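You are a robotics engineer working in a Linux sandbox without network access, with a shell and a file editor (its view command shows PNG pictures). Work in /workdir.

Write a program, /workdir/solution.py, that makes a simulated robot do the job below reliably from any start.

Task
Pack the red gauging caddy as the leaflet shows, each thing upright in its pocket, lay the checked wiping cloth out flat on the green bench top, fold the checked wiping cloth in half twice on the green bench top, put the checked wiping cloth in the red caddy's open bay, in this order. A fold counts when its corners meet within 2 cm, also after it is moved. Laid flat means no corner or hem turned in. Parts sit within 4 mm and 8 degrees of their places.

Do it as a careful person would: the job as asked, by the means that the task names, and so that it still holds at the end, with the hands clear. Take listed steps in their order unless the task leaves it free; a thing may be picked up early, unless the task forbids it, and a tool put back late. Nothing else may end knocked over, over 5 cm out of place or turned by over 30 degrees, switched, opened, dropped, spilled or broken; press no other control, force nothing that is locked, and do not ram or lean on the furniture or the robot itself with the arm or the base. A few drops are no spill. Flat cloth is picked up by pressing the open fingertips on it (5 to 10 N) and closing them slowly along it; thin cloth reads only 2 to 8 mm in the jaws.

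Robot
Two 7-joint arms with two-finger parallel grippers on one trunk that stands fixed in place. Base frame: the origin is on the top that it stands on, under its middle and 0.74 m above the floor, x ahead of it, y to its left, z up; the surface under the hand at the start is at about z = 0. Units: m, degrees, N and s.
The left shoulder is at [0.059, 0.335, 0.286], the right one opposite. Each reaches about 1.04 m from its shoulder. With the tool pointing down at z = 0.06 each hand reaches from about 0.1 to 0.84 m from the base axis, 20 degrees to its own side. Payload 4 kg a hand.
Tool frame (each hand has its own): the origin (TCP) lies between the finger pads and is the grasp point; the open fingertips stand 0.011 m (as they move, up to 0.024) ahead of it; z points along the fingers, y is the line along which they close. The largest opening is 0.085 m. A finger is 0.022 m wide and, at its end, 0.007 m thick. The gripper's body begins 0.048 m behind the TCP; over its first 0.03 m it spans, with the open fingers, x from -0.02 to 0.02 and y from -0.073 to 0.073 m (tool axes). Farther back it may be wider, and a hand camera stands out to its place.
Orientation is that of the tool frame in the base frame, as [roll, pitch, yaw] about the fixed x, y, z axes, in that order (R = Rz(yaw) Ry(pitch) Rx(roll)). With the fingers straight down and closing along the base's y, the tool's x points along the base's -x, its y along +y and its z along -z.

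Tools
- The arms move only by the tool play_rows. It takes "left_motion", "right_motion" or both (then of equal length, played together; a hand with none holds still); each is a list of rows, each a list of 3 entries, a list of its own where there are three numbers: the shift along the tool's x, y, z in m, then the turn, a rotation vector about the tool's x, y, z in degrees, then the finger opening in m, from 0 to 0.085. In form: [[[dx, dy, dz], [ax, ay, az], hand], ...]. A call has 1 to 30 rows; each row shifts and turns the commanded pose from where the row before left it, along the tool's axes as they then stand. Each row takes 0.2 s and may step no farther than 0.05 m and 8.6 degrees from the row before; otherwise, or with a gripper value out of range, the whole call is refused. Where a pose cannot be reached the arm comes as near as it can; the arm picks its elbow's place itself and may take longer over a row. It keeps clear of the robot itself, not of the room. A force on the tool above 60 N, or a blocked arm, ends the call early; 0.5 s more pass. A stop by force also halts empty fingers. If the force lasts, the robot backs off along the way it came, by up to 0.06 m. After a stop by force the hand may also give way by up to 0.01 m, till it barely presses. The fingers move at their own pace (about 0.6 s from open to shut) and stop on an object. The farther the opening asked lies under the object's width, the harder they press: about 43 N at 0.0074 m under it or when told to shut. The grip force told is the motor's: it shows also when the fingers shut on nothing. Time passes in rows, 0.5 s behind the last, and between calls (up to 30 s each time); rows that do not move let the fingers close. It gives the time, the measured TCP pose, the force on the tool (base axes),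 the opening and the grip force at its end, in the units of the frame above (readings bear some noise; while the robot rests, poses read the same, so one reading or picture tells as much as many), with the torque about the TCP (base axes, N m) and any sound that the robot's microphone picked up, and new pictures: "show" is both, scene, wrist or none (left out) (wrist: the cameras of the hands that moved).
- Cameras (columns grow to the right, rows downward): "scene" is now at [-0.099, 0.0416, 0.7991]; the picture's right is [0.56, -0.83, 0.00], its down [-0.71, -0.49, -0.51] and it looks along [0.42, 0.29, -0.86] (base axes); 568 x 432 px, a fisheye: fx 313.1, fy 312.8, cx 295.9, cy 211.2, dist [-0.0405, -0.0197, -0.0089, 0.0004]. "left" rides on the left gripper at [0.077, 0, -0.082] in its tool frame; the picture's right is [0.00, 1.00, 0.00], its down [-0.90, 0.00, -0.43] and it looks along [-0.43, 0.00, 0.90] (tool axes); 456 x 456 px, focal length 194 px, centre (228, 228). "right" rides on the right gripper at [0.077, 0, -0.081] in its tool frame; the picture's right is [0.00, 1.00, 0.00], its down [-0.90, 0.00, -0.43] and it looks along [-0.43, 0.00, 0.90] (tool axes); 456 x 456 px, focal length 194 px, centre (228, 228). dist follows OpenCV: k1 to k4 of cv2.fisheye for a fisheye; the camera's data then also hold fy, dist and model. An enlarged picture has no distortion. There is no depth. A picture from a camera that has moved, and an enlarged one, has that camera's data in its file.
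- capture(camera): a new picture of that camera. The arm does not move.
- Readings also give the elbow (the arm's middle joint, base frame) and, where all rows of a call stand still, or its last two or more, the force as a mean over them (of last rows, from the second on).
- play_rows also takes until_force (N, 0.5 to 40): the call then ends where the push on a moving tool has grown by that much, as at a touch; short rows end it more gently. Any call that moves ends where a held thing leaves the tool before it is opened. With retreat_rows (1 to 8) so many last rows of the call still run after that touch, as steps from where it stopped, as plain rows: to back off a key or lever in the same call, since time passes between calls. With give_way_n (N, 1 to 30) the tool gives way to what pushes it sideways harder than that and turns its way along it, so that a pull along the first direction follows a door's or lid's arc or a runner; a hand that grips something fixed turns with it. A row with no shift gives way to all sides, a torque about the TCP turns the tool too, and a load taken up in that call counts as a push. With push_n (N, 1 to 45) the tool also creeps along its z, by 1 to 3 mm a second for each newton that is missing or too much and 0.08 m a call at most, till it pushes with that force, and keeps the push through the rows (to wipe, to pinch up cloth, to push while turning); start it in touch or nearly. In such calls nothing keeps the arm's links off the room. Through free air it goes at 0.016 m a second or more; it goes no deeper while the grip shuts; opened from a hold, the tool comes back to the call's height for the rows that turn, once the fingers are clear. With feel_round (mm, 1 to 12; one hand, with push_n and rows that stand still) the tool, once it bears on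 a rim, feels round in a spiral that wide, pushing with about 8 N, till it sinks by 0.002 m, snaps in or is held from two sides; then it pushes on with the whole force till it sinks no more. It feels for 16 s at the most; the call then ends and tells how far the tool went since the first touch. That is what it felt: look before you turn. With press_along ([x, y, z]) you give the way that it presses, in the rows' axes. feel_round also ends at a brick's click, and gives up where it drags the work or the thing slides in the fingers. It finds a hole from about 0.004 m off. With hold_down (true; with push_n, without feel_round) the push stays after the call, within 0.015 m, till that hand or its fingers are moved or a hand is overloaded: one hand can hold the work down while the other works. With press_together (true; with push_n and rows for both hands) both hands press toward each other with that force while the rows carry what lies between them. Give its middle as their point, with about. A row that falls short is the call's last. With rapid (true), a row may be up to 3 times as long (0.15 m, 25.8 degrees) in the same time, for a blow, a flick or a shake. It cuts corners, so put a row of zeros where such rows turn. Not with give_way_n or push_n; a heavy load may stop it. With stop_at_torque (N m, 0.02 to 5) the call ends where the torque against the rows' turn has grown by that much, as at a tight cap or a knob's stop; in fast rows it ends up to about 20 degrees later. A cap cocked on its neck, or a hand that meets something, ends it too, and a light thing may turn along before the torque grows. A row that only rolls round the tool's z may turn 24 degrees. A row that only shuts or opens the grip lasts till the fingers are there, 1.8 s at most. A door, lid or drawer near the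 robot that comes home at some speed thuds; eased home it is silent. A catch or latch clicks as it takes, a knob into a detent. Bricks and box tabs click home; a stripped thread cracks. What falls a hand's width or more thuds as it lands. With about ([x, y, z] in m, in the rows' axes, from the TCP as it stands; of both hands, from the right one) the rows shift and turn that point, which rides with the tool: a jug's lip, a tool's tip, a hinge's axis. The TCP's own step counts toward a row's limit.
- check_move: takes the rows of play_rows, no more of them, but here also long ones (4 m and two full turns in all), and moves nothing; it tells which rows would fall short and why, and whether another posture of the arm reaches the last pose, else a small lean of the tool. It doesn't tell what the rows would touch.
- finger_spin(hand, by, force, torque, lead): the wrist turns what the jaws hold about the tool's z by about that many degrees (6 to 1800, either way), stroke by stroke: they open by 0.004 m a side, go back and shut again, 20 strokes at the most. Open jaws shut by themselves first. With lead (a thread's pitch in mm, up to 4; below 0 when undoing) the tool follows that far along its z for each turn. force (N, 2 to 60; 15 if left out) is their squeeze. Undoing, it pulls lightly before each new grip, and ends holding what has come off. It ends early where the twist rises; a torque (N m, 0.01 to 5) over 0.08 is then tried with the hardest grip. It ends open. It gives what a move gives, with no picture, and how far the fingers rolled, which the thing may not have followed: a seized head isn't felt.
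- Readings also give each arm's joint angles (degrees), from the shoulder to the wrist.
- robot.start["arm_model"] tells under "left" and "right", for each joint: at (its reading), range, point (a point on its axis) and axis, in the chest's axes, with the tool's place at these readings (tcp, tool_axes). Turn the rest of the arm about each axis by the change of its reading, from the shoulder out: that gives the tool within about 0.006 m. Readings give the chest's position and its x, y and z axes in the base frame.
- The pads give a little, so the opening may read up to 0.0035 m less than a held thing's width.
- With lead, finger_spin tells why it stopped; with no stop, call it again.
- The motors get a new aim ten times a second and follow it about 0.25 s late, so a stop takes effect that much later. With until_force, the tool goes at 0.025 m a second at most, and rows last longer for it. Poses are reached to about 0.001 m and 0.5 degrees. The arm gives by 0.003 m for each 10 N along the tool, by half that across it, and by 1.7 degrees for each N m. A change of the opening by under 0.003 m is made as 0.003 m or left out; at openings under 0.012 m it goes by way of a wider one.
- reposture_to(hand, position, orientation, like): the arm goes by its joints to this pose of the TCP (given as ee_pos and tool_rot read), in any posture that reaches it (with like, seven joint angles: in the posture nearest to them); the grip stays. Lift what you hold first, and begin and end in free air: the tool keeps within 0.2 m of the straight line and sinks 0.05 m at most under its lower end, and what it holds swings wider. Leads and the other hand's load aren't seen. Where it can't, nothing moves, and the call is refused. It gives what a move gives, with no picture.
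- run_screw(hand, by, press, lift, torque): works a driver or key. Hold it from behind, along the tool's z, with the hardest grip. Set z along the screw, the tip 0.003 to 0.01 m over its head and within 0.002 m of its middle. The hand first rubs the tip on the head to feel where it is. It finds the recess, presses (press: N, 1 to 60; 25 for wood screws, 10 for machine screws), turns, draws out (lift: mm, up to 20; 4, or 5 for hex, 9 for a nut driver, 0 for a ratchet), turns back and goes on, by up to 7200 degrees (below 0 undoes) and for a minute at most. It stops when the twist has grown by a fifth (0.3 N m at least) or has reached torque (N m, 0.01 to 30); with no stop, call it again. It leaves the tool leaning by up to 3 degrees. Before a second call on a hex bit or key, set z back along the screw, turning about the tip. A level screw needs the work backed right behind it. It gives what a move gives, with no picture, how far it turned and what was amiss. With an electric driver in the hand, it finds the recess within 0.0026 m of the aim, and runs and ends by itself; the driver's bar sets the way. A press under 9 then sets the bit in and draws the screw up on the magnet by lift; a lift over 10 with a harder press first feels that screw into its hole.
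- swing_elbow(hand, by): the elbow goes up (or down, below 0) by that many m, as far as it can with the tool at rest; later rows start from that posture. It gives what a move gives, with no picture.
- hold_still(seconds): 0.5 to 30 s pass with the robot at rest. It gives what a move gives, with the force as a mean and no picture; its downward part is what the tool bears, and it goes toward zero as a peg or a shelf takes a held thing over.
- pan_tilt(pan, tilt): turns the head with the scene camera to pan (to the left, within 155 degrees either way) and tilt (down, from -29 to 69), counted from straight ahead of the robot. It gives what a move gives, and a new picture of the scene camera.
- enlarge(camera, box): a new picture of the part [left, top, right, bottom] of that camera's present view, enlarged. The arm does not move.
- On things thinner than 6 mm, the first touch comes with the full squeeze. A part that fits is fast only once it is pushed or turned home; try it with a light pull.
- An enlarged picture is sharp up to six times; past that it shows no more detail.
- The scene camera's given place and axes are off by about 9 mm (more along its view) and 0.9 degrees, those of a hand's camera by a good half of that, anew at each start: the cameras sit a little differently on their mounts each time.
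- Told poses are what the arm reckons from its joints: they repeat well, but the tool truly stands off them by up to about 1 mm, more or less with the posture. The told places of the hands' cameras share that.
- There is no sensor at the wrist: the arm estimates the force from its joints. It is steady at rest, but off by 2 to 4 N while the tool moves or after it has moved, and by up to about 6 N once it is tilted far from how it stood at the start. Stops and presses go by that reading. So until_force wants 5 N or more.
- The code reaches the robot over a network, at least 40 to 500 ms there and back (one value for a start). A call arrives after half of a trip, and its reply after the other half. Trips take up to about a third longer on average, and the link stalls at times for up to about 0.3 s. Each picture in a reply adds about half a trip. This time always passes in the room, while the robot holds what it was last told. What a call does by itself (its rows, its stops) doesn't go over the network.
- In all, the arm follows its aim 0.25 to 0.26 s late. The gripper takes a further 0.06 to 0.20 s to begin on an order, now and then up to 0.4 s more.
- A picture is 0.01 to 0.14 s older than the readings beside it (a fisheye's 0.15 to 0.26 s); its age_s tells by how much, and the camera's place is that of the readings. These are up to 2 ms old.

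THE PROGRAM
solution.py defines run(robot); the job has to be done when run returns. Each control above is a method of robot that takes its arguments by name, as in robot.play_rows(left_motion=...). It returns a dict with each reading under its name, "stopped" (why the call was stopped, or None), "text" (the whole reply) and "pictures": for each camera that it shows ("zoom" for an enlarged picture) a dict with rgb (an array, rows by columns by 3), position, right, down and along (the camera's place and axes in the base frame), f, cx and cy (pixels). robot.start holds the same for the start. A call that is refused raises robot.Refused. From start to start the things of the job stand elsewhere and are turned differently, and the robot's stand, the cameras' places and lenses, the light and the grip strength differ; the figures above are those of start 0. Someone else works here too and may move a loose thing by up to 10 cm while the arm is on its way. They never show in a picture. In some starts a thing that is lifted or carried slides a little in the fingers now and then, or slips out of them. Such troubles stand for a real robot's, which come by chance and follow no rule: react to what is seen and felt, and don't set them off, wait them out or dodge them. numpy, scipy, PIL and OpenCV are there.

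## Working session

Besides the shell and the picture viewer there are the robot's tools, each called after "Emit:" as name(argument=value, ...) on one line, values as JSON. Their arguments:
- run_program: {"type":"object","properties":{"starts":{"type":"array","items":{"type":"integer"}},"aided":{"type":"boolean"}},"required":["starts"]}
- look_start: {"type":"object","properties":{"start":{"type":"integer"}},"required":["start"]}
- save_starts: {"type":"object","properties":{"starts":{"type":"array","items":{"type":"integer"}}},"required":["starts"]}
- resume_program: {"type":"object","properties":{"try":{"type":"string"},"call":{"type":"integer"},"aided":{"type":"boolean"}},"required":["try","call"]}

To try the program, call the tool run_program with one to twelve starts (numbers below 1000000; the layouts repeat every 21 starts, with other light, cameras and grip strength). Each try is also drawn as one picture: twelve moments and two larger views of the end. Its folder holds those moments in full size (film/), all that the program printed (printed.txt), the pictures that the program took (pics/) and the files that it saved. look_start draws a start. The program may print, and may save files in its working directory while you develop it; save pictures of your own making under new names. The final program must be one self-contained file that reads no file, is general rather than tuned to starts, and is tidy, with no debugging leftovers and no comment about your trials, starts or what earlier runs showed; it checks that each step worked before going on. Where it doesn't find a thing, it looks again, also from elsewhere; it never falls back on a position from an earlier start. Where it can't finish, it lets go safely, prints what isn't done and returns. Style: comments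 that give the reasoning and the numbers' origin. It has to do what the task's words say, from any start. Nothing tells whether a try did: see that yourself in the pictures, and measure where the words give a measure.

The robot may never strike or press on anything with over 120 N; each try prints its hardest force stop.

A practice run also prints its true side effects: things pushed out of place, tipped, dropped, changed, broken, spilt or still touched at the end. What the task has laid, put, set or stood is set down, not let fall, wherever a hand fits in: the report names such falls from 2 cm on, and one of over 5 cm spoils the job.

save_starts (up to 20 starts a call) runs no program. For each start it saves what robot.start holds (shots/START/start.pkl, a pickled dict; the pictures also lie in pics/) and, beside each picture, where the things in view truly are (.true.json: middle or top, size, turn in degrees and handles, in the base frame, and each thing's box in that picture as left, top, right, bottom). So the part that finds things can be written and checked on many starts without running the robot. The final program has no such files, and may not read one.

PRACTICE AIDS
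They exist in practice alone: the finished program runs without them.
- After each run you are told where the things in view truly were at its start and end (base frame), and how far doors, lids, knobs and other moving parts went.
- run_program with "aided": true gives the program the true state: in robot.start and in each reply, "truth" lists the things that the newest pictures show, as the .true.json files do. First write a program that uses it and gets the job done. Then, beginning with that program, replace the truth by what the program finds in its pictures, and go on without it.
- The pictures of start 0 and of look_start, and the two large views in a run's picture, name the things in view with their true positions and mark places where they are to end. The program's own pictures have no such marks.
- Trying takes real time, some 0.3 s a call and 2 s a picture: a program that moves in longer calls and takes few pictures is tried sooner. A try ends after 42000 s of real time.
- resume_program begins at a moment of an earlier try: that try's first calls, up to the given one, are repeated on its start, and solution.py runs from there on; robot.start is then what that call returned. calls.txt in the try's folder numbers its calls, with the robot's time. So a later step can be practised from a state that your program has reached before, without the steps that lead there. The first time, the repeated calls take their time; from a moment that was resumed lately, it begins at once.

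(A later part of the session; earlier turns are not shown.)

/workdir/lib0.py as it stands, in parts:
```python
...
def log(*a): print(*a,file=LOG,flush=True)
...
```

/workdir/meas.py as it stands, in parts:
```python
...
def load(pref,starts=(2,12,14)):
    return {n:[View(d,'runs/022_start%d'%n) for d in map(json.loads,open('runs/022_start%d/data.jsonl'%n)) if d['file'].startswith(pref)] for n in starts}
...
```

```bash
cd /workdir; cat meas.py; cat kin.py; cat col.py; cat mk.py lg.sh mm.py; cat shots/0/pics/000_scene.true.json 2>/dev/null | head -c 5000; ls shots/0/pics; ls runs/022_start2 | head -80
```

```text
import json,cv2,numpy as np
from scipy.spatial.transform import Rotation as Rot
from scipy.ndimage import map_coordinates,gaussian_filter1d
from scipy.optimize import least_squares
np.set_printoptions(precision=2,suppress=True,linewidth=200)
BM=np.array([[1,1,0],[-1,1,0],[0,0,2**.5]])/2**.5
C0=np.array([.269,.375,0])
class View:
    def __init__(s,d,dir):
        s.rgb=cv2.imread(dir+'/'+d['file'])[:,:,::-1].astype(np.float32); c=d['cam']; s.c=c; s.h=d['hand']; s.name=d['file']
        s.p=np.array(c['position']); s.A=np.array([c['right'],c['down'],c['along']]); s.truth=d['truth']
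        if d['pose']: s.R=np.array(d['pose'][1]); s.tcp=np.array(d['pose'][0])
    def cam(s,m):
        return s.p+s.R@m[:3], s.A@(s.R@Rot.from_rotvec(m[3:]).as_matrix()@s.R.T).T
    def px(s,P,m):
        p,A=s.cam(m); q=(P-p)@A.T; return np.stack([s.c['cx']+s.c['f']*q[...,0]/q[...,2],s.c['cy']+s.c['f']*q[...,1]/q[...,2]],-1)
    def hit(s,xy,z,m):
        p,A=s.cam(m); d=np.stack([(xy[...,0]-s.c['cx'])/s.c['f'],(xy[...,1]-s.c['cy'])/s.c['f'],np.ones(xy.shape[:-1])],-1)@A
        return p+d*((z-p[2])/d[...,2])[...,None]
def W(ab,z): return C0+np.concatenate([ab,np.broadcast_to(z,ab.shape[:-1])[...,None]],-1)@BM
circ=np.array([[.526,.016,.039],[.474,.017,.033],[.428,.023,.023],[.386,.020,.028],[.523,-.058,.047],[.461,-.057,.047],[.425,-.02,.015]]); circ[:,0]-=.4554; circ[:,1]-=.075; circ[:,2]/=2
lines=[(0,-1,.383-.4554-.0125,(-.15,-.105)),(0,1,.383-.4554+.0125,(-.15,-.105)),(1,-1,-.052-.075-.0305,(-.08,-.065)),(1,1,-.052-.075+.0305,(-.08,-.065)),
       (0,-1,-.097,(-.16,-.04)),(0,1,.097,(-.16,-.04)),(1,-1,-.168,(-.09,.09)),(1,1,-.024,(-.09,.09)),(0,-1,-.101,(-.16,.16)),(0,1,.101,(-.16,.16)),(1,-1,-.172,(-.09,.09))]
def load(pref,starts=(2,12,14)):
    return {n:[View(d,'runs/022_start%d'%n) for d in map(json.loads,open('runs/022_start%d/data.jsonl'%n)) if d['file'].startswith(pref)] for n in starts}
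def rho(z):
    t=1+z; r=np.array([2*(t**.5-1),t**-.5,-.5*t**-1.5]); r[:,-207:]=[z[-207:],np.ones(207),np.zeros(207)]; return r
if __name__=='__main__':
  VS=load('k_cal'); v=VS[2][0]; print(v.c,(v.p-v.tcp)@v.R,v.A@v.R)
  lv=np.array([l[2] for l in lines]); zb=0.034
  M={(n,h):np.zeros(6) for n in VS for h in('left','right')}; O={(n,h):np.zeros(4) for n in VS for h in('left','right')}
  g=np.stack(np.meshgrid(np.arange(-.13,.13,.001),np.arange(-.2,.01,.001),indexing='ij'),-1)
  def model():
    P=[];N=[];I=[]
    for i,c in enumerate(circ):
        a=np.linspace(0,6.283,int(c[2]*2500),endpoint=False); n=np.c_[np.cos(a),np.sin(a)]; P.append(c[:2]+n*c[2]); N.append(n); I+=[i]*len(a)
    for i,(ax,sg,_,(a,b)) in enumerate(lines):
        t=np.arange(a,b,.003); p=np.zeros((len(t),2)); p[:,ax]=lv[i]; p[:,1-ax]=t; n=np.zeros_like(p); n[:,ax]=sg; P.append(p); N.append(n); I+=[7+i]*len(t)
    return np.vstack(P),np.vstack(N),np.array(I)
  for it,rng in enumerate([.004,.003,.002,.0015]):
    P,N,I=model(); Zs=np.where(I>=15,.038,zb); obs=[]
    for n in VS:
      for v in VS[n]:
        m=M[n,v.h]; off=O[n,v.h][:2]; dz=O[n,v.h][3]; gray=np.log(v.rgb.mean(2)+5); red=(v.rgb[...,0]-v.rgb[...,1])/(v.rgb.mean(2)+10)
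        if it==0:
            xy=v.px(W(g,zb),m).astype(np.float32); im=cv2.remap(gray,xy[...,0],xy[...,1],1); T=np.zeros(g.shape[:2],np.float32)
            for c in circ: T[np.linalg.norm(g-c[:2],axis=2)<c[2]]=-1
            r=cv2.matchTemplate(im[25:-25,20:-20],T[40:-40,35:-35],cv2.TM_CCOEFF_NORMED); j=np.unravel_index(r.argmax(),r.shape); off=(np.array(j)-15)*.001
        s=np.arange(-rng-.001,rng+.001,.0002); Q=P[:,None]+off+N[:,None]*s[None,:,None]; xy=v.px(W(Q,Zs[:,None]+dz),m)
        pg,pr=[gaussian_filter1d(map_coordinates(a,[xy[...,1]-.5,xy[...,0]-.5],order=1,cval=np.nan),1.5,axis=1,order=1) for a in(gray,red)]
        G=np.where((I<11)[:,None],pg,np.where((I>=15)[:,None],-pr,pr))[:,5:-5]; ok=np.isfinite(G).all(1); G=np.nan_to_num(G); k=G.argmax(1); ok&=(G.max(1)>.012)&(k>0)&(k<G.shape[1]-1)
        cp=((v.p-C0)@BM.T)[:2]; ok&=(I<11)|((I>=15)&(((cp-P)*N).sum(1)<-0.005)); e=xy[np.arange(len(k)),k+5]; obs.append((n,v,e[ok],I[ok]))
    keys=list(M)
    def unpack(x):
        return x[:21].reshape(7,3),x[21:32],x[32],{k:x[33+10*i:39+10*i] for i,k in enumerate(keys)},{k:x[39+10*i:43+10*i] for i,k in enumerate(keys)}
    def res(x,split=False):
        c,l,z,m,o=unpack(x); out=[]
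        for j,(n,v,e,i) in enumerate(obs):
            mm=m[n,v.h]+x[93+6*j:99+6*j]
            q=(v.hit(e,np.where(i>=15,.038,z)+o[n,v.h][3],mm)-C0)@BM.T; q=q[:,:2]-o[n,v.h][:2]; a=o[n,v.h][2]; q=q+a*np.c_[q[:,1],-q[:,0]]
            ic=np.minimum(i,6); il=np.maximum(i-7,0); ax=np.array([t[0] for t in lines])[il]
            out.append(np.where(i<7,np.linalg.norm(q-c[ic,:2],axis=1)-c[ic,2],q[np.arange(len(q)),ax]-l[il])/.0004*0.22/(v.cam(m[n,v.h])[0][2]-z))
        if split: return out
        return np.concatenate(out+[x[93:]/np.tile([.0006]*3+[.0015]*3,24),(l[8:]-[-.101,.101,-.172])/.0001]+[np.concatenate([m[k]/[.004,.004,.004,.008,.008,.008],o[k]/[.002,.002,.01,.002]]) for k in keys])
    x=np.concatenate([circ.ravel(),lv,[zb]]+[np.r_[M[k],O[k]] for k in keys]+[np.zeros(144)]); r=least_squares(res,x,loss=lambda z:rho(z),x_scale=.001,max_nfev=12)
    circ,lv,zb,M,O=unpack(r.x); print(it,'rms',[round(float(np.median(abs(a)))*.4,2) for a in res(r.x,True)])
  print(circ*[1000,1000,2000],lv*1000,zb)
  for k in keys: print(k,M[k][:3]*1000,np.degrees(M[k][3:]),O[k]*1000)
  print(r.x[93:].reshape(-1,6)*[1000,1000,1000,57,57,57])
  import pickle; pickle.dump(M,open('/tmp/M.pkl','wb'))
import pickle,numpy as np
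from scipy.spatial.transform import Rotation as Rot
np.set_printoptions(precision=3,suppress=True,linewidth=200)
S=pickle.load(open('/workdir/shots/4/start.pkl','rb')); BM=np.array([[1,1,0],[-1,1,0],[0,0,2**.5]])/2**.5
def fk(h,q):
    m=S['arm_model'][h]; R=np.eye(3); t=np.array(S['chest position']); P=[];A=[]
    for a,p,q0,qi in zip(m['axis'],m['point'],m['at'],q):
        a=np.array(a);p=np.array(p); P.append(R@p+t); A.append(R@a)
        Q=Rot.from_rotvec(a/np.linalg.norm(a)*np.radians(qi-q0)).as_matrix(); t=t+R@(p-Q@p); R=R@Q
    return np.array(P),np.array(A),R@m['tcp']+t,R@np.array(m['tool_axes']).T
if __name__=='__main__':
    for h,q in [('right',[80.3,66.0,52.4,46.0,-46.8,43.9,-0.1]),('right',[78.0,90.0,64.0,2.0,-40.3,55.6,-38.2]),('left',[-42.7,64.8,-11.9,49.7,11.7,66.4,-12.5]),('right',[68.7,60.0,12.6,46.1,2.6,37.4,-21.6]),('right',[78.7,80.9,21.7,12.5,1.0,40,0]),('right',[49.4,68.9,-54.8,43.5,-101.0,-54.4,130.8])]:
        P,A,t,R=fk(h,q); print(h,'elbow',P[3]@BM.T,'wrist',P[5]@BM.T,'dist',np.linalg.norm(P[5]-P[1]).round(3),'tcp',t@BM.T,'z',R[:,2]@BM.T,'x',R[:,0]@BM.T)
import pickle,json,glob,cv2,numpy as np
np.set_printoptions(precision=0,suppress=True,linewidth=200)
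def px(c,P):
    q=np.array([c['right'],c['down'],c['along']])@(P-c['position']); r=np.hypot(*q[:2]); t=np.arctan2(r,q[2]); k=c['dist']
    d=t*(1+k[0]*t**2+k[1]*t**4+k[2]*t**6+k[3]*t**8); return np.array([c['cx']+c['f']*d*q[0]/r,c['cy']+c['fy']*d*q[1]/r])
tiles=[]
for d in sorted(glob.glob('shots/*'))[:27]:
    S=pickle.load(open(d+'/start.pkl','rb')); c=S['pictures']['scene']; x,y=px(c,np.array([.25,.17,0])).astype(int)
    tiles.append(cv2.resize(cv2.copyMakeBorder(c['rgb'],100,100,100,100,0)[y-10:y+190,x:x+200],(300,300),interpolation=cv2.INTER_CUBIC))
cv2.imwrite('/tmp/b.png',np.vstack([np.hstack(tiles[i:i+6]) for i in range(0,24,6)])[:,:,::-1])
# mk.py exp.py -> solution.py = lib0..5 + exp
import sys
open('solution.py','w').write(''.join(open(f'lib{i}.py').read() for i in range(7))+open(sys.argv[1]).read())
# lg.sh batch pattern starts...
b=$1; p=$2; shift 2
for s in "$@"; do echo "== $s"; grep -E "$p" runs/${b}_start$s/log.txt | sed 's/t=[0-9]* real=[0-9]* //' | cut -c1-110; done
import sys,cv2,numpy as np,glob
# usage: mm.py out cols size files...
out,cols,size=sys.argv[1],int(sys.argv[2]),int(sys.argv[3])
ims=[]
for f in sys.argv[4:]:
    im=cv2.imread(f); s=size/max(im.shape[:2])
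    im=cv2.resize(im,None,fx=s,fy=s,interpolation=cv2.INTER_AREA if s<1 else cv2.INTER_CUBIC)
    c=np.zeros((size,size,3),np.uint8); c[:im.shape[0],:im.shape[1]]=im[:size,:size]
    cv2.putText(c,f.split('/')[-1][:-4],(4,14),0,0.45,(0,255,255),1)
    ims.append(c)
while len(ims)%cols: ims.append(ims[0]*0)
cv2.imwrite(out,np.vstack([np.hstack(ims[i:i+cols]) for i in range(0,len(ims),cols)]))
{"time_s": 0.0, "things": [{"name": "dip bottle", "centre": [0.298, 0.128, 0.048], "size": [0.046, 0.046, 0.095], "yaw": -137.0, "tilt": 0, "foot_top_z": [0.0, 0.095], "box": [339, 215, 358, 243]}, {"name": "dip bottle", "centre": [0.243, 0.079, 0.048], "size": [0.046, 0.046, 0.095], "yaw": -117.0, "tilt": 0, "foot_top_z": [0.0, 0.095], "box": [342, 240, 364, 267]}, {"name": "dip tape", "centre": [0.052, 0.214, 0.032], "size": [0.024, 0.06, 0.064], "yaw": -108.0, "tilt": 0, "foot_top_z": [0.0, 0.064], "box": [256, 271, 281, 298]}, {"name": "water paste tub", "centre": [0.218, -0.088, 0.026], "size": [0.039, 0.039, 0.052], "yaw": 87.0, "tilt": 0, "foot_top_z": [0.0, 0.052], "box": [392, 285, 412, 305]}, {"name": "fuel paste tub", "centre": [0.141, 0.153, 0.029], "size": [0.033, 0.033, 0.058], "yaw": -145.0, "tilt": 0, "foot_top_z": [0.0, 0.058], "box": [303, 261, 317, 280]}, {"name": "dip weight", "centre": [0.173, 0.233, 0.044], "size": [0.022, 0.022, 0.088], "yaw": -79.0, "tilt": 0, "foot_top_z": [0.0, 0.088], "box": [286, 235, 295, 253]}, {"name": "safety torch", "centre": [0.194, 0.035, 0.048], "size": [0.032, 0.032, 0.096], "yaw": 150.0, "tilt": 0, "foot_top_z": [0.0, 0.096], "box": [351, 264, 370, 287]}, {"name": "cased thermometer", "centre": [0.117, -0.018, 0.072], "size": [0.018, 0.018, 0.136], "yaw": -135.0, "tilt": 0, "foot_top_z": [0.004, 0.14], "box": [356, 300, 375, 318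]}, {"name": "checked wiping cloth", "centre": [0.543, 0.629, 0.004], "corners": [[0.657, 0.514, 0.004], [0.751, 0.679, 0.001], [0.438, 0.734, 0.011], [0.331, 0.567, 0.014]], "top_z": 0.026, "own_corners": [[0.499, 0.669, 0.002], [0.331, 0.567, 0.014], [0.634, 0.62, 0.002], [0.751, 0.679, 0.001]], "lies_open": 0.69, "box": [225, 84, 304, 157]}, {"name": "green bench top", "top": [0.403, 0.304, 0.0], "size": [1.48, 0.7], "yaw": -135.0}, {"name": "red caddy's open bay", "top": [0.218, 0.425, 0.004], "size": [0.194, 0.194], "yaw": -135.0}, {"name": "leaflet", "centre": [0.519, 0.106, 0.133], "size": [0.42, 0.193, 0.265], "yaw": -142.0, "tilt": 0, "foot_top_z": [0.0, 0.265], "box": [343, 75, 456, 251]}, {"name": "gauging caddy", "centre": [0.269, 0.375, 0.019], "size": [0.202, 0.344, 0.038], "yaw": -135.0, "tilt": 0, "foot_top_z": [0.0, 0.038], "box": [209, 159, 335, 235]}]}000_left.json
000_left.png
000_left.true.json
000_right.json
000_right.png
000_right.true.json
000_scene.json
000_scene.png
000_scene.true.json
calls.txt
data.jsonl
film.png
k_cal_left0.png
k_cal_left1.png
k_cal_left2.png
k_cal_left3.png
k_cal_right0.png
k_cal_right1.png
k_cal_right2.png
k_cal_right3.png
k_scene.png
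k_scene0.png
k_scene1.png
k_scene2.png
k_t0_0.png
k_t0_1.png
k_t2_0.png
k_t2_2.png
k_t3_0.png
k_t3_1.png
k_t4_0.png
k_t4_1.png
k_t5_0.png
k_t5_1.png
k_t6_0.png
k_t6_1.png
k_t7_0.png
k_t7_1.png
k_w0_0.png
k_w0_1.png
k_w2_0.png
k_w2_2.png
k_w3_0.png
k_w3_1.png
k_w4_0.png
k_w4_1.png
k_w5_0.png
k_w5_1.png
k_w6_0.png
k_w6_1.png
k_w7_0.png
k_w7_1.png
k_wide_left0.png
k_wide_left1.png
k_wide_left2.png
k_wide_left3.png
k_wide_right0.png
k_wide_right1.png
k_wide_right2.png
k_wide_right3.png
log.txt
printed.txt
solution.py
```

View /workdir/start0/pics/000_scene.png

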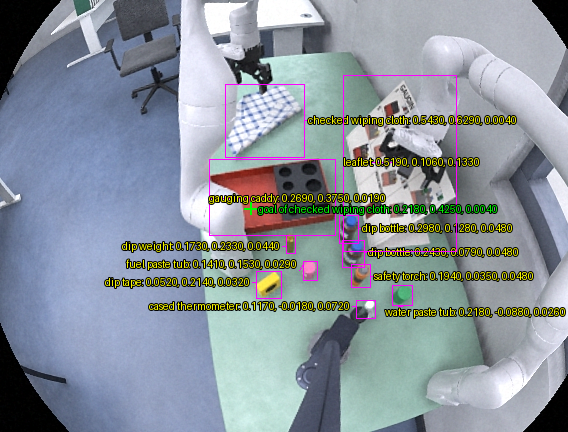

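```bash
cd /workdir
d=runs/022_start2; python mm.py /tmp/a.png 4 420 $d/k_scene.png $d/k_scene0.png $d/k_scene1.png $d/k_scene2.png $d/k_wide_left0.png $d/k_cal_left0.png $d/k_wide_right0.png $d/k_cal_right0.png $d/k_w0_0.png $d/k_t0_0.png $d/k_w7_0.png $d/k_t7_0.png; cat e14.py | head -80
```

```text
def stow5(b,e,d,off,over=0.032):
    C=corners(b.last); need(np.linalg.norm(C[:,None]-C[None],axis=2).max()<0.07,'fold 2'); m=flat(C.mean(0))+d*0.080-e*0.078
    turn=wrap(az(V)-az(-d)); a=turn+np.clip(turn,-3,3); u0=0.73
    M=uv(u0,EDGE+over-0.08); slide2(b,m,e,[(uv(u0,0.15),a),(M,a)],z0=0.05); spread(b,'slid')
    uc=corners(b.last).mean(0)@U; ug=uc-0.075+off
    t=uv(ug,EDGE+0.005,0.004); psi=faces(b,t,-V,w=0.065,pics=False); spread(b,'held')
    def at(p,psi,lean): R=ori(psi,lean); return (p-R[:,2]*0.024,R,0)
    b.go('left',[at(flat(t)-V*x+Z*z,psi,V*(90-min(p,95))) for x,z,p in RISE[2]+[(0.125,0.15,95),(0.135,0.195,90)]],step=0.015); spread(b,'hang'); spy(b,uv(u0,.15,.13),60)
    v=0.146-off; psi=135; g=over-0.005; ue=0.535-g; H=0.16-g
    b.go('left',[at(uv(.62,v,.20),psi,U*5),at(uv(.50,v,.20),psi,U*12),at(uv(.395,v,.185),psi,U*18)],step=0.025); spread(b,'over')
    P=[(.39,H+.01),(.398,H-.012),(.43,H-.04),(.47,.05),(ue,.016)]
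    b.go('left',[at(uv(u,v,z),psi,U*(20-6*i/(len(P)-1))) for i,(u,z) in enumerate(P)],step=0.012); spread(b,'down')
    p,R=b.pose('left'); q=p+Z*0.004-U*0.006; b.go('left',[(p,R,0.025),(q,R,0.04),(q,R,0.04),(q+Z*0.03,R,0.04),(q+Z*0.08,R,0.04)],step=0.012)
    spread(b,'BAY'); absl(b,'BAY'); log('outline',[mm(np.array(c)@BM.T) for c in cloth(b.last)['corners']])
    top(b,'bay',uv(0.50,0.146),0.22)
def pre(b,kind,h):
    watch(b); b.Rspy=b.pose('right')[1]; top(b,'start')
    C=corners(b.last); m,th=square(C,(1,3)); err=45+20-th
    slide2(b,m,flat(C[3]-C[1]),[(uv(0.79,0.095),err+np.clip(err*0.4,-6,6))]); top(b,'slid')
    flapA(b,0.65,0.03,0.006)
    for i in range(3):
        C=corners(b.last); m,th=square(C,(1,3))
        if sq(m,th)[0]@V>EDGE+0.015: slide2(b,m-V*0.04,U,[(uv(0.79,0.09)-V*0.04,0)]); top(b,'back')
        err=plough(b,0,kind if i==0 else 1,h if i==0 else 0.0055); top(b,'stroked')
        if err<0.025 and corners(b.last)[0,2]<0.02: break
    tow(b,1,0.025); top(b,'towed')
    place(b,uv(0.645,0.072)); need(cloth(b.last)['lies_open']>0.9,'not flat'); top(b,'flat')
    R=ori(235,-dirn(55)*40); b.last=b.r.reposture_to(hand='right',position=uv(0.45,0.02,0.22).tolist(),orientation=Rot.from_matrix(R).as_euler('xyz',degrees=True).tolist(),like=[65,40,25,85,-30,35,13]); log('POST',b.last['right_joint angles'])
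    mountain1(b,0.038)
CAM=np.array([0.077,0,-0.082]); ALONG=np.array([-0.43,0,0.903])
def keep(b,h,tag,box=None):
    import cv2
    r=b.r.enlarge(camera=h,box=box) if box else b.r.capture(camera=h); pic=r['pictures']['zoom' if box else h]
    name='k_%s.png'%tag; cv2.imwrite(name,pic['rgb'][:,:,::-1])
    print(json.dumps(dict(file=name,hand=h,pose=[np.array(x).tolist() for x in b.pose(h)] if h!='scene' else None,truth=r.get('truth'),cam={k:np.array(x).tolist() for k,x in pic.items() if k!='rgb'})),file=DAT,flush=True)
def tryway(b,h,way,tag):
    g=dict(b.g); rows=b.rows(h,way,step=1,turn=60); b.g=g; r=b.r.check_move(**{h+'_motion':rows}); log('CHECK',tag,{k:x for k,x in r.items() if k not in('truth','pictures')})
    return not r.get(h+' hand would fall short')
def collect(b):
    T=[t for t in b.last['truth'] if 'foot_top_z' in t and t['size'][0]<0.1]
    b.go('right',[(b.pose('right')[0]*[1,1,0]+Z*0.38,None,None),(np.array([0.28,-0.28,0.40]),ori(190),None)])
    b.go('left',[(np.array([0.30,0.72,0.30]),ori(235),None)])
    b.last=b.r.pan_tilt(pan=20,tilt=69); keep(b,'scene','scene')
    for i,box in enumerate([[150,120,350,320],[250,120,450,320],[200,180,380,360]]): keep(b,'scene','scene%d'%i,box)
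    T=[t for t in b.last['truth'] if 'foot_top_z' in t and t['size'][0]<0.1]
    c=uv(0.455,-0.02,0.036)
    for h in('left','right'):
        phi=az(c-BASE[h])
        for i,(dp,ln) in enumerate([(180,-12),(90,-10),(270,-10),(225,-25)] if h=='right' else [(180,20),(90,15),(270,10),(225,30)]):
            R=ori(phi+dp,dirn(phi)*ln); p=c-R@(CAM+ALONG*0.29)
            way=[(p,R,0.085)]
            if i==0 and h=='right': way=[(np.array([0.25,0.05,0.40]),ori(240),0.085)]+way
            if tryway(b,h,way,'%s%d'%(h,i)): b.go(h,way); keep(b,h,'cal_%s%d'%(h,i),[128,128,328,328]); keep(b,h,'wide_%s%d'%(h,i)); log(b.last[h+'_joint angles'],b.pose(h)[0])
        if h=='left': b.go('left',[(np.array([0.40,0.50,0.30]),ori(215),None),(np.array([0.30,0.72,0.30]),ori(235),None)])
    b.go('right',[(np.array([0.22,0.12,0.32]),ori(250),0.085)])
    for j,t in enumerate(T):
        c=flat(t['centre']); top_=t['foot_top_z'][1]; phi=az(c-BASE['right'])
        for i,psi in enumerate([t['yaw']+90,t['yaw'],t['yaw']+180] if 'tape' in t['name'] else [phi+150,phi+250]):
            if not 25<rel('right',c,psi)<335: continue
            R=ori(psi); p=c+Z*max(0.17,top_+0.07)
            if c@V<-0.075 and c@U>0.17: p=c+Z*0.30
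            way=[(b.pose('right')[0]*[1,1,0]+Z*0.30,None,None),(flat(p)+Z*0.30,R,0.085),(p,R,0.085)]
            if tryway(b,'right',way,t['name']):
                b.go('right',way); k=b.r.capture(camera='right')['pictures']['right']; d=c+Z*top_/2-k['position']; x=k['cx']+k['f']*(d@k['right'])/(d@k['along']); y=k['cy']+k['f']*(d@k['down'])/(d@k['along'])
                keep(b,'right','t%d_%d'%(j,i),[int(x-50),int(y-50),int(x+50),int(y+50)]); keep(b,'right','w%d_%d'%(j,i))
def run(robot):
    global L
    L=0.316
    b=Bot(robot); v=ticket(12,'e14')
    if v>=9: log('VAR collect'); return collect(b)
    off=[0.02,0.03,0.04][v%3]; kind,h=[(0,0.0055),(0,0.008),(1,0.008)][v//3]
    log('VAR off',off,'stroke',kind,h)
    try:
        pre(b,kind,h); top(b,'strip')
        turn_strip(b,uv(0.735,EDGE+0.034-0.158),135); top(b,'edge')
        e,d=fold2(b,1,0.06,15,side=0.003); top(b,'f2'); stow5(b,e,d,off)
    except Abort: top(b,'abort')
```

View /tmp/a.png

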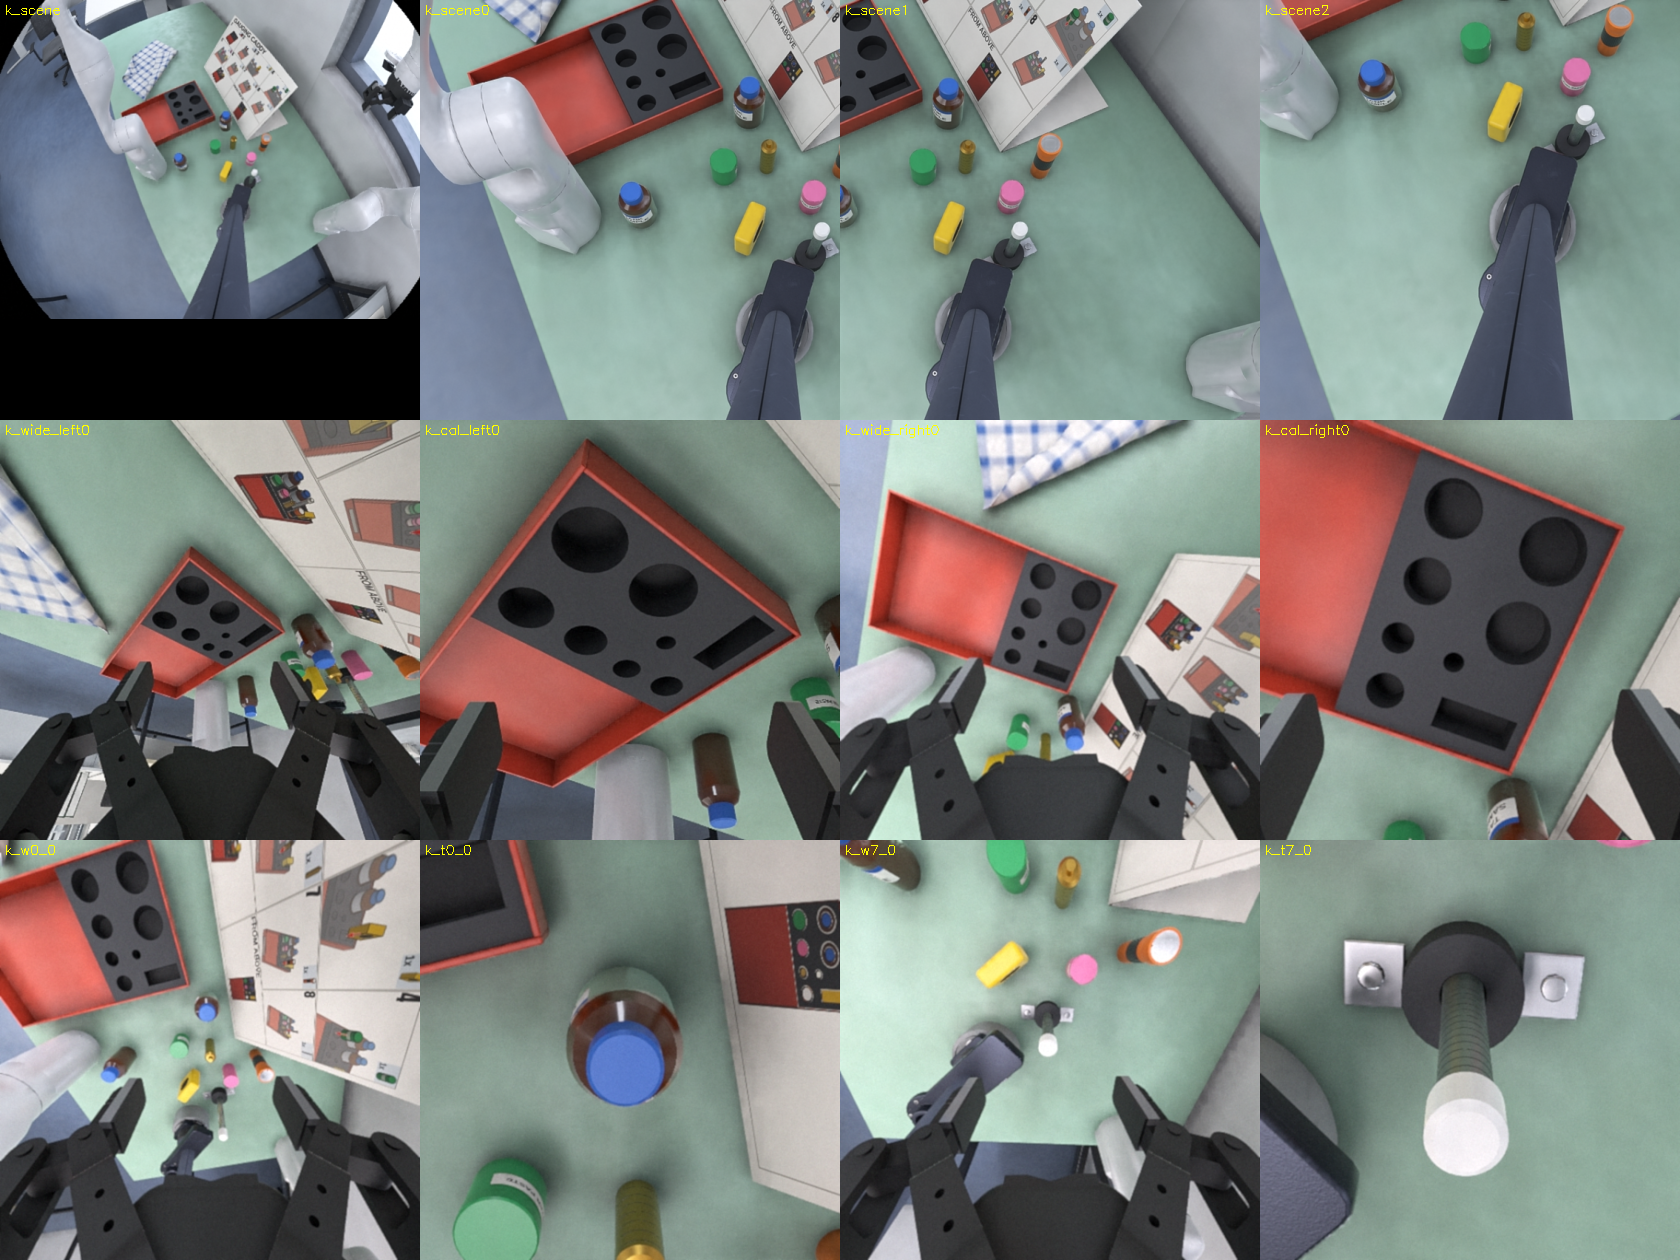

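```bash
cd /workdir; cat > /tmp/cs.py <<'E'
import pickle,json,glob,cv2,numpy as np
np.set_printoptions(precision=2,suppress=True,linewidth=200)
def px(c,P):
    q=np.array([c['right'],c['down'],c['along']])@(P-c['position']); r=np.hypot(*q[:2]); t=np.arctan2(r,q[2]); k=c['dist']
    d=t*(1+k[0]*t**2+k[1]*t**4+k[2]*t**6+k[3]*t**8); return np.array([c['cx']+c['f']*d*q[0]/r,c['cy']+c['fy']*d*q[1]/r])
S=pickle.load(open('shots/4/start.pkl','rb')); print([k for k in S]); print(S['arm_model']['left']['range'],S['arm_model']['right']['range']); print({k:v for k,v in S['pictures']['scene'].items() if k!='rgb'})
out={}
for d in sorted(glob.glob('shots/*')):
    S=pickle.load(open(d+'/start.pkl','rb')); c=S['pictures']['scene']; T=json.load(open(d+'/pics/000_scene.true.json'))['things']; im=c['rgb'].astype(float)
    g=[px(c,np.array([x,y,0])).astype(int) for x in np.arange(0,.3,.02) for y in np.arange(-.1,.25,.02)]; B=np.median([im[y,x] for x,y in g],0)
    print(d,B,S['head pan, tilt'],np.array(c['position']))
    for t in T:
        if 'foot_top_z' in t and t['size'][0]<.1:
            l,tp,r,b=t['box']; sub=im[tp:b,l:r].reshape(-1,3); Ln=np.log(sub+4)-np.log(B+4); a=Ln[:,0]-Ln[:,1]; bb=Ln[:,2]-Ln[:,1]
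            key={'dip bottle':bb-a,'dip tape':a-bb,'water paste tub':-a,'fuel paste tub':a+bb,'dip weight':a-bb,'safety torch':a,'cased thermometer':Ln[:,0]}[t['name']]
            i=np.argsort(-key)[:max(8,len(key)//10)]; out.setdefault(t['name'],[]).append([np.median(a[i]),np.median(bb[i]),np.median(Ln[i,1])])
for k,v in out.items(): print(k,np.percentile(v,[5,50,95],axis=0).T.tolist().__repr__()[:0],np.percentile(v,[5,50,95],axis=0).T.ravel())
E
python /tmp/cs.py
```

```text
['stopped', 'text', 't', 'left_ee_pos', 'left_tool_rot', 'left_ft_force', 'left_wrist_torque', 'left_grip_width', 'left_gripper_force', 'left_joint angles', 'left_elbow', 'right_ee_pos', 'right_tool_rot', 'right_ft_force', 'right_wrist_torque', 'right_grip_width', 'right_gripper_force', 'right_joint angles', 'right_elbow', 'chest position', 'chest axes', 'head pan, tilt', 'pictures', 'arm_model']
[[-175.0, 175.0], [-126.0, 126.0], [-175.0, 175.0], [2.0, 145.0], [-175.0, 175.0], [-117.0, 117.0], [-175.0, 175.0]] [[-175.0, 175.0], [-126.0, 126.0], [-175.0, 175.0], [2.0, 145.0], [-175.0, 175.0], [-117.0, 117.0], [-175.0, 175.0]]
{'position': array([-0.12,  0.04,  0.79]), 'right': array([ 0.71, -0.7 ,  0.  ]), 'down': array([-0.65, -0.67, -0.36]), 'along': array([ 0.25,  0.26, -0.93]), 'f': 313.1, 'cx': 295.9, 'cy': 211.2, 'fy': 312.8, 'dist': array([-0.04, -0.02, -0.01,  0.  ]), 'model': 'fisheye', 'age_s': 0.223}
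shots/0 [135.5 164.  155. ] [34.3, 59.4] [-0.1   0.04  0.8 ]
shots/1 [107.5 117.   96.5] [21.3, 68.8] [-0.1   0.02  0.79]
shots/10 [120. 137. 120.] [16.9, 62.8] [-0.09  0.02  0.79]
shots/1003 [ 93. 119. 110.] [11.8, 62.5] [-0.09  0.01  0.8 ]
shots/1018 [103. 121. 103.] [51.2, 56.5] [-0.11  0.06  0.8 ]
shots/11 [125.  153.5 138. ] [39.4, 68.4] [-0.11  0.04  0.79]
shots/12 [110.  132.5 120.5] [11.7, 68.5] [-0.1   0.01  0.79]
shots/13 [118.  132.  117.5] [54.7, 58.7] [-0.12  0.06  0.8 ]
shots/14 [ 99. 122. 114.] [24.1, 68.8] [-0.1   0.02  0.79]
shots/15 [121. 144. 127.] [30.9, 68.8] [-0.11  0.03  0.79]
shots/16 [ 86. 110. 100.] [13.6, 61.8] [-0.09  0.02  0.8 ]
shots/17 [103.  128.5 119. ] [8.0, 62.5] [-0.09  0.01  0.8 ]
shots/19 [120. 135. 116.] [3.0, 68.8] [-0.1   0.    0.79]
shots/2 [123. 150. 138.] [52.7, 58.2] [-0.11  0.06  0.8 ]
shots/20 [121.  143.5 128. ] [26.0, 65.4] [-0.1   0.03  0.79]
shots/21 [102.  123.5 111. ] [7.7, 62.6] [-0.09  0.01  0.8 ]
shots/22 [ 85.  101.   92.5] [5.8, 68.8] [-0.1   0.01  0.79]
shots/24 [125.  152.5 140. ] [27.3, 68.8] [-0.11  0.03  0.79]
shots/39 [116. 141. 132.] [47.7, 68.8] [-0.12  0.04  0.79]
shots/4 [130. 151. 130.] [45.6, 68.8] [-0.12  0.04  0.79]
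shots/42 [109.  133.  124.5] [14.6, 68.8] [-0.1   0.02  0.79]
shots/45 [103. 119. 105.] [40.3, 62.2] [-0.11  0.05  0.8 ]
shots/5 [106.  121.5 107. ] [34.1, 68.8] [-0.11  0.03  0.79]
shots/6 [122.5 144.  134. ] [25.5, 68.8] [-0.11  0.03  0.79]
shots/60 [ 99.5 121.  111. ] [6.8, 68.8] [-0.1   0.01  0.79]
shots/7 [126.5 149.  137. ] [47.1, 58.9] [-0.11  0.05  0.8 ]
shots/8 [108. 132. 122.] [9.2, 71.8] [-0.1   0.01  0.79]
shots/9 [125.  143.5 124.5] [44.3, 68.6] [-0.12  0.04  0.79]
dip bottle  [-0.4  -0.32 -0.22  0.62  0.67  0.7  -0.38 -0.25 -0.14]
dip tape  [ 0.3   0.35  0.37 -1.36 -1.18 -1.02 -0.11  0.26  0.34]
water paste tub  [-0.85 -0.75 -0.68 -0.39 -0.36 -0.33 -0.37  0.03  0.09]
fuel paste tub  [ 0.75  0.81  0.84  0.41  0.45  0.47 -0.26 -0.19 -0.12]
dip weight  [ 0.33  0.37  0.42 -0.81 -0.66 -0.61 -0.63 -0.35 -0.2 ]
safety torch  [ 0.56  0.67  0.79 -0.54 -0.44 -0.3  -0.76 -0.44 -0.31]
cased thermometer  [0.15 0.16 0.19 0.07 0.1  0.13 0.42 0.53 0.59]
```

```bash
cd /workdir; python mm.py /tmp/a.png 6 290 runs/022_start12/k_t[2-7]_0.png runs/022_start14/k_t[2-7]_0.png runs/022_start2/k_t[2-7]_[12].png; python - <<'E'
import pickle,glob,json,numpy as np
np.set_printoptions(precision=3,suppress=True,linewidth=200)
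for d in sorted(glob.glob('shots/*'))[:30:3]+['shots/8']:
    S=pickle.load(open(d+'/start.pkl','rb')); T={t['name']:t for t in json.load(open(d+'/pics/000_scene.true.json'))['things']}
    print(d,S['chest position'],np.array(S['chest axes'])[0],T['gauging caddy']['centre'],T['gauging caddy']['yaw'],T['green bench top']['top'],T['leaflet']['centre'],T['leaflet']['yaw'])
E
```

```text
shots/0 [-0.0001, 0.0001, 0.2858] [1. 0. 0.] [0.269, 0.375, 0.019] -135.0 [0.403, 0.304, 0.0] [0.519, 0.106, 0.133] -142.0
shots/1003 [0.0001, 0.0001, 0.2858] [1. 0. 0.] [0.269, 0.375, 0.019] -135.0 [0.403, 0.304, 0.0] [0.572, 0.194, 0.133] -123.0
shots/12 [0.0001, 0.0, 0.2858] [1. 0. 0.] [0.269, 0.375, 0.019] -135.0 [0.403, 0.304, 0.0] [0.553, 0.225, 0.133] -133.0
shots/15 [0.0, 0.0001, 0.286] [1. 0. 0.] [0.269, 0.375, 0.019] -135.0 [0.403, 0.304, 0.0] [0.514, 0.101, 0.133] -138.0
shots/19 [0.0002, 0.0, 0.2858] [1. 0. 0.] [0.269, 0.375, 0.019] -135.0 [0.403, 0.304, 0.0] [0.555, 0.248, 0.133] -133.0
shots/21 [-0.0, 0.0001, 0.2857] [1. 0. 0.] [0.269, 0.375, 0.019] -135.0 [0.403, 0.304, 0.0] [0.519, 0.106, 0.133] -142.0
shots/39 [-0.0, 0.0001, 0.2858] [1. 0. 0.] [0.269, 0.375, 0.019] -135.0 [0.403, 0.304, 0.0] [0.472, 0.167, 0.133] -133.0
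shots/45 [-0.0, 0.0, 0.2858] [1. 0. 0.] [0.269, 0.375, 0.019] -135.0 [0.403, 0.304, 0.0] [0.479, 0.175, 0.133] -135.0
shots/60 [0.0, -0.0001, 0.2857] [1. 0. 0.] [0.269, 0.375, 0.019] -135.0 [0.403, 0.304, 0.0] [0.472, 0.167, 0.133] -133.0
shots/9 [-0.0, -0.0002, 0.2858] [1. 0. 0.] [0.269, 0.375, 0.019] -135.0 [0.403, 0.304, 0.0] [0.598, 0.18, 0.133] -131.0
shots/8 [0.0, -0.0001, 0.2858] [1. 0. 0.] [0.269, 0.375, 0.019] -135.0 [0.403, 0.304, 0.0] [0.462, 0.079, 0.133] -138.0
```

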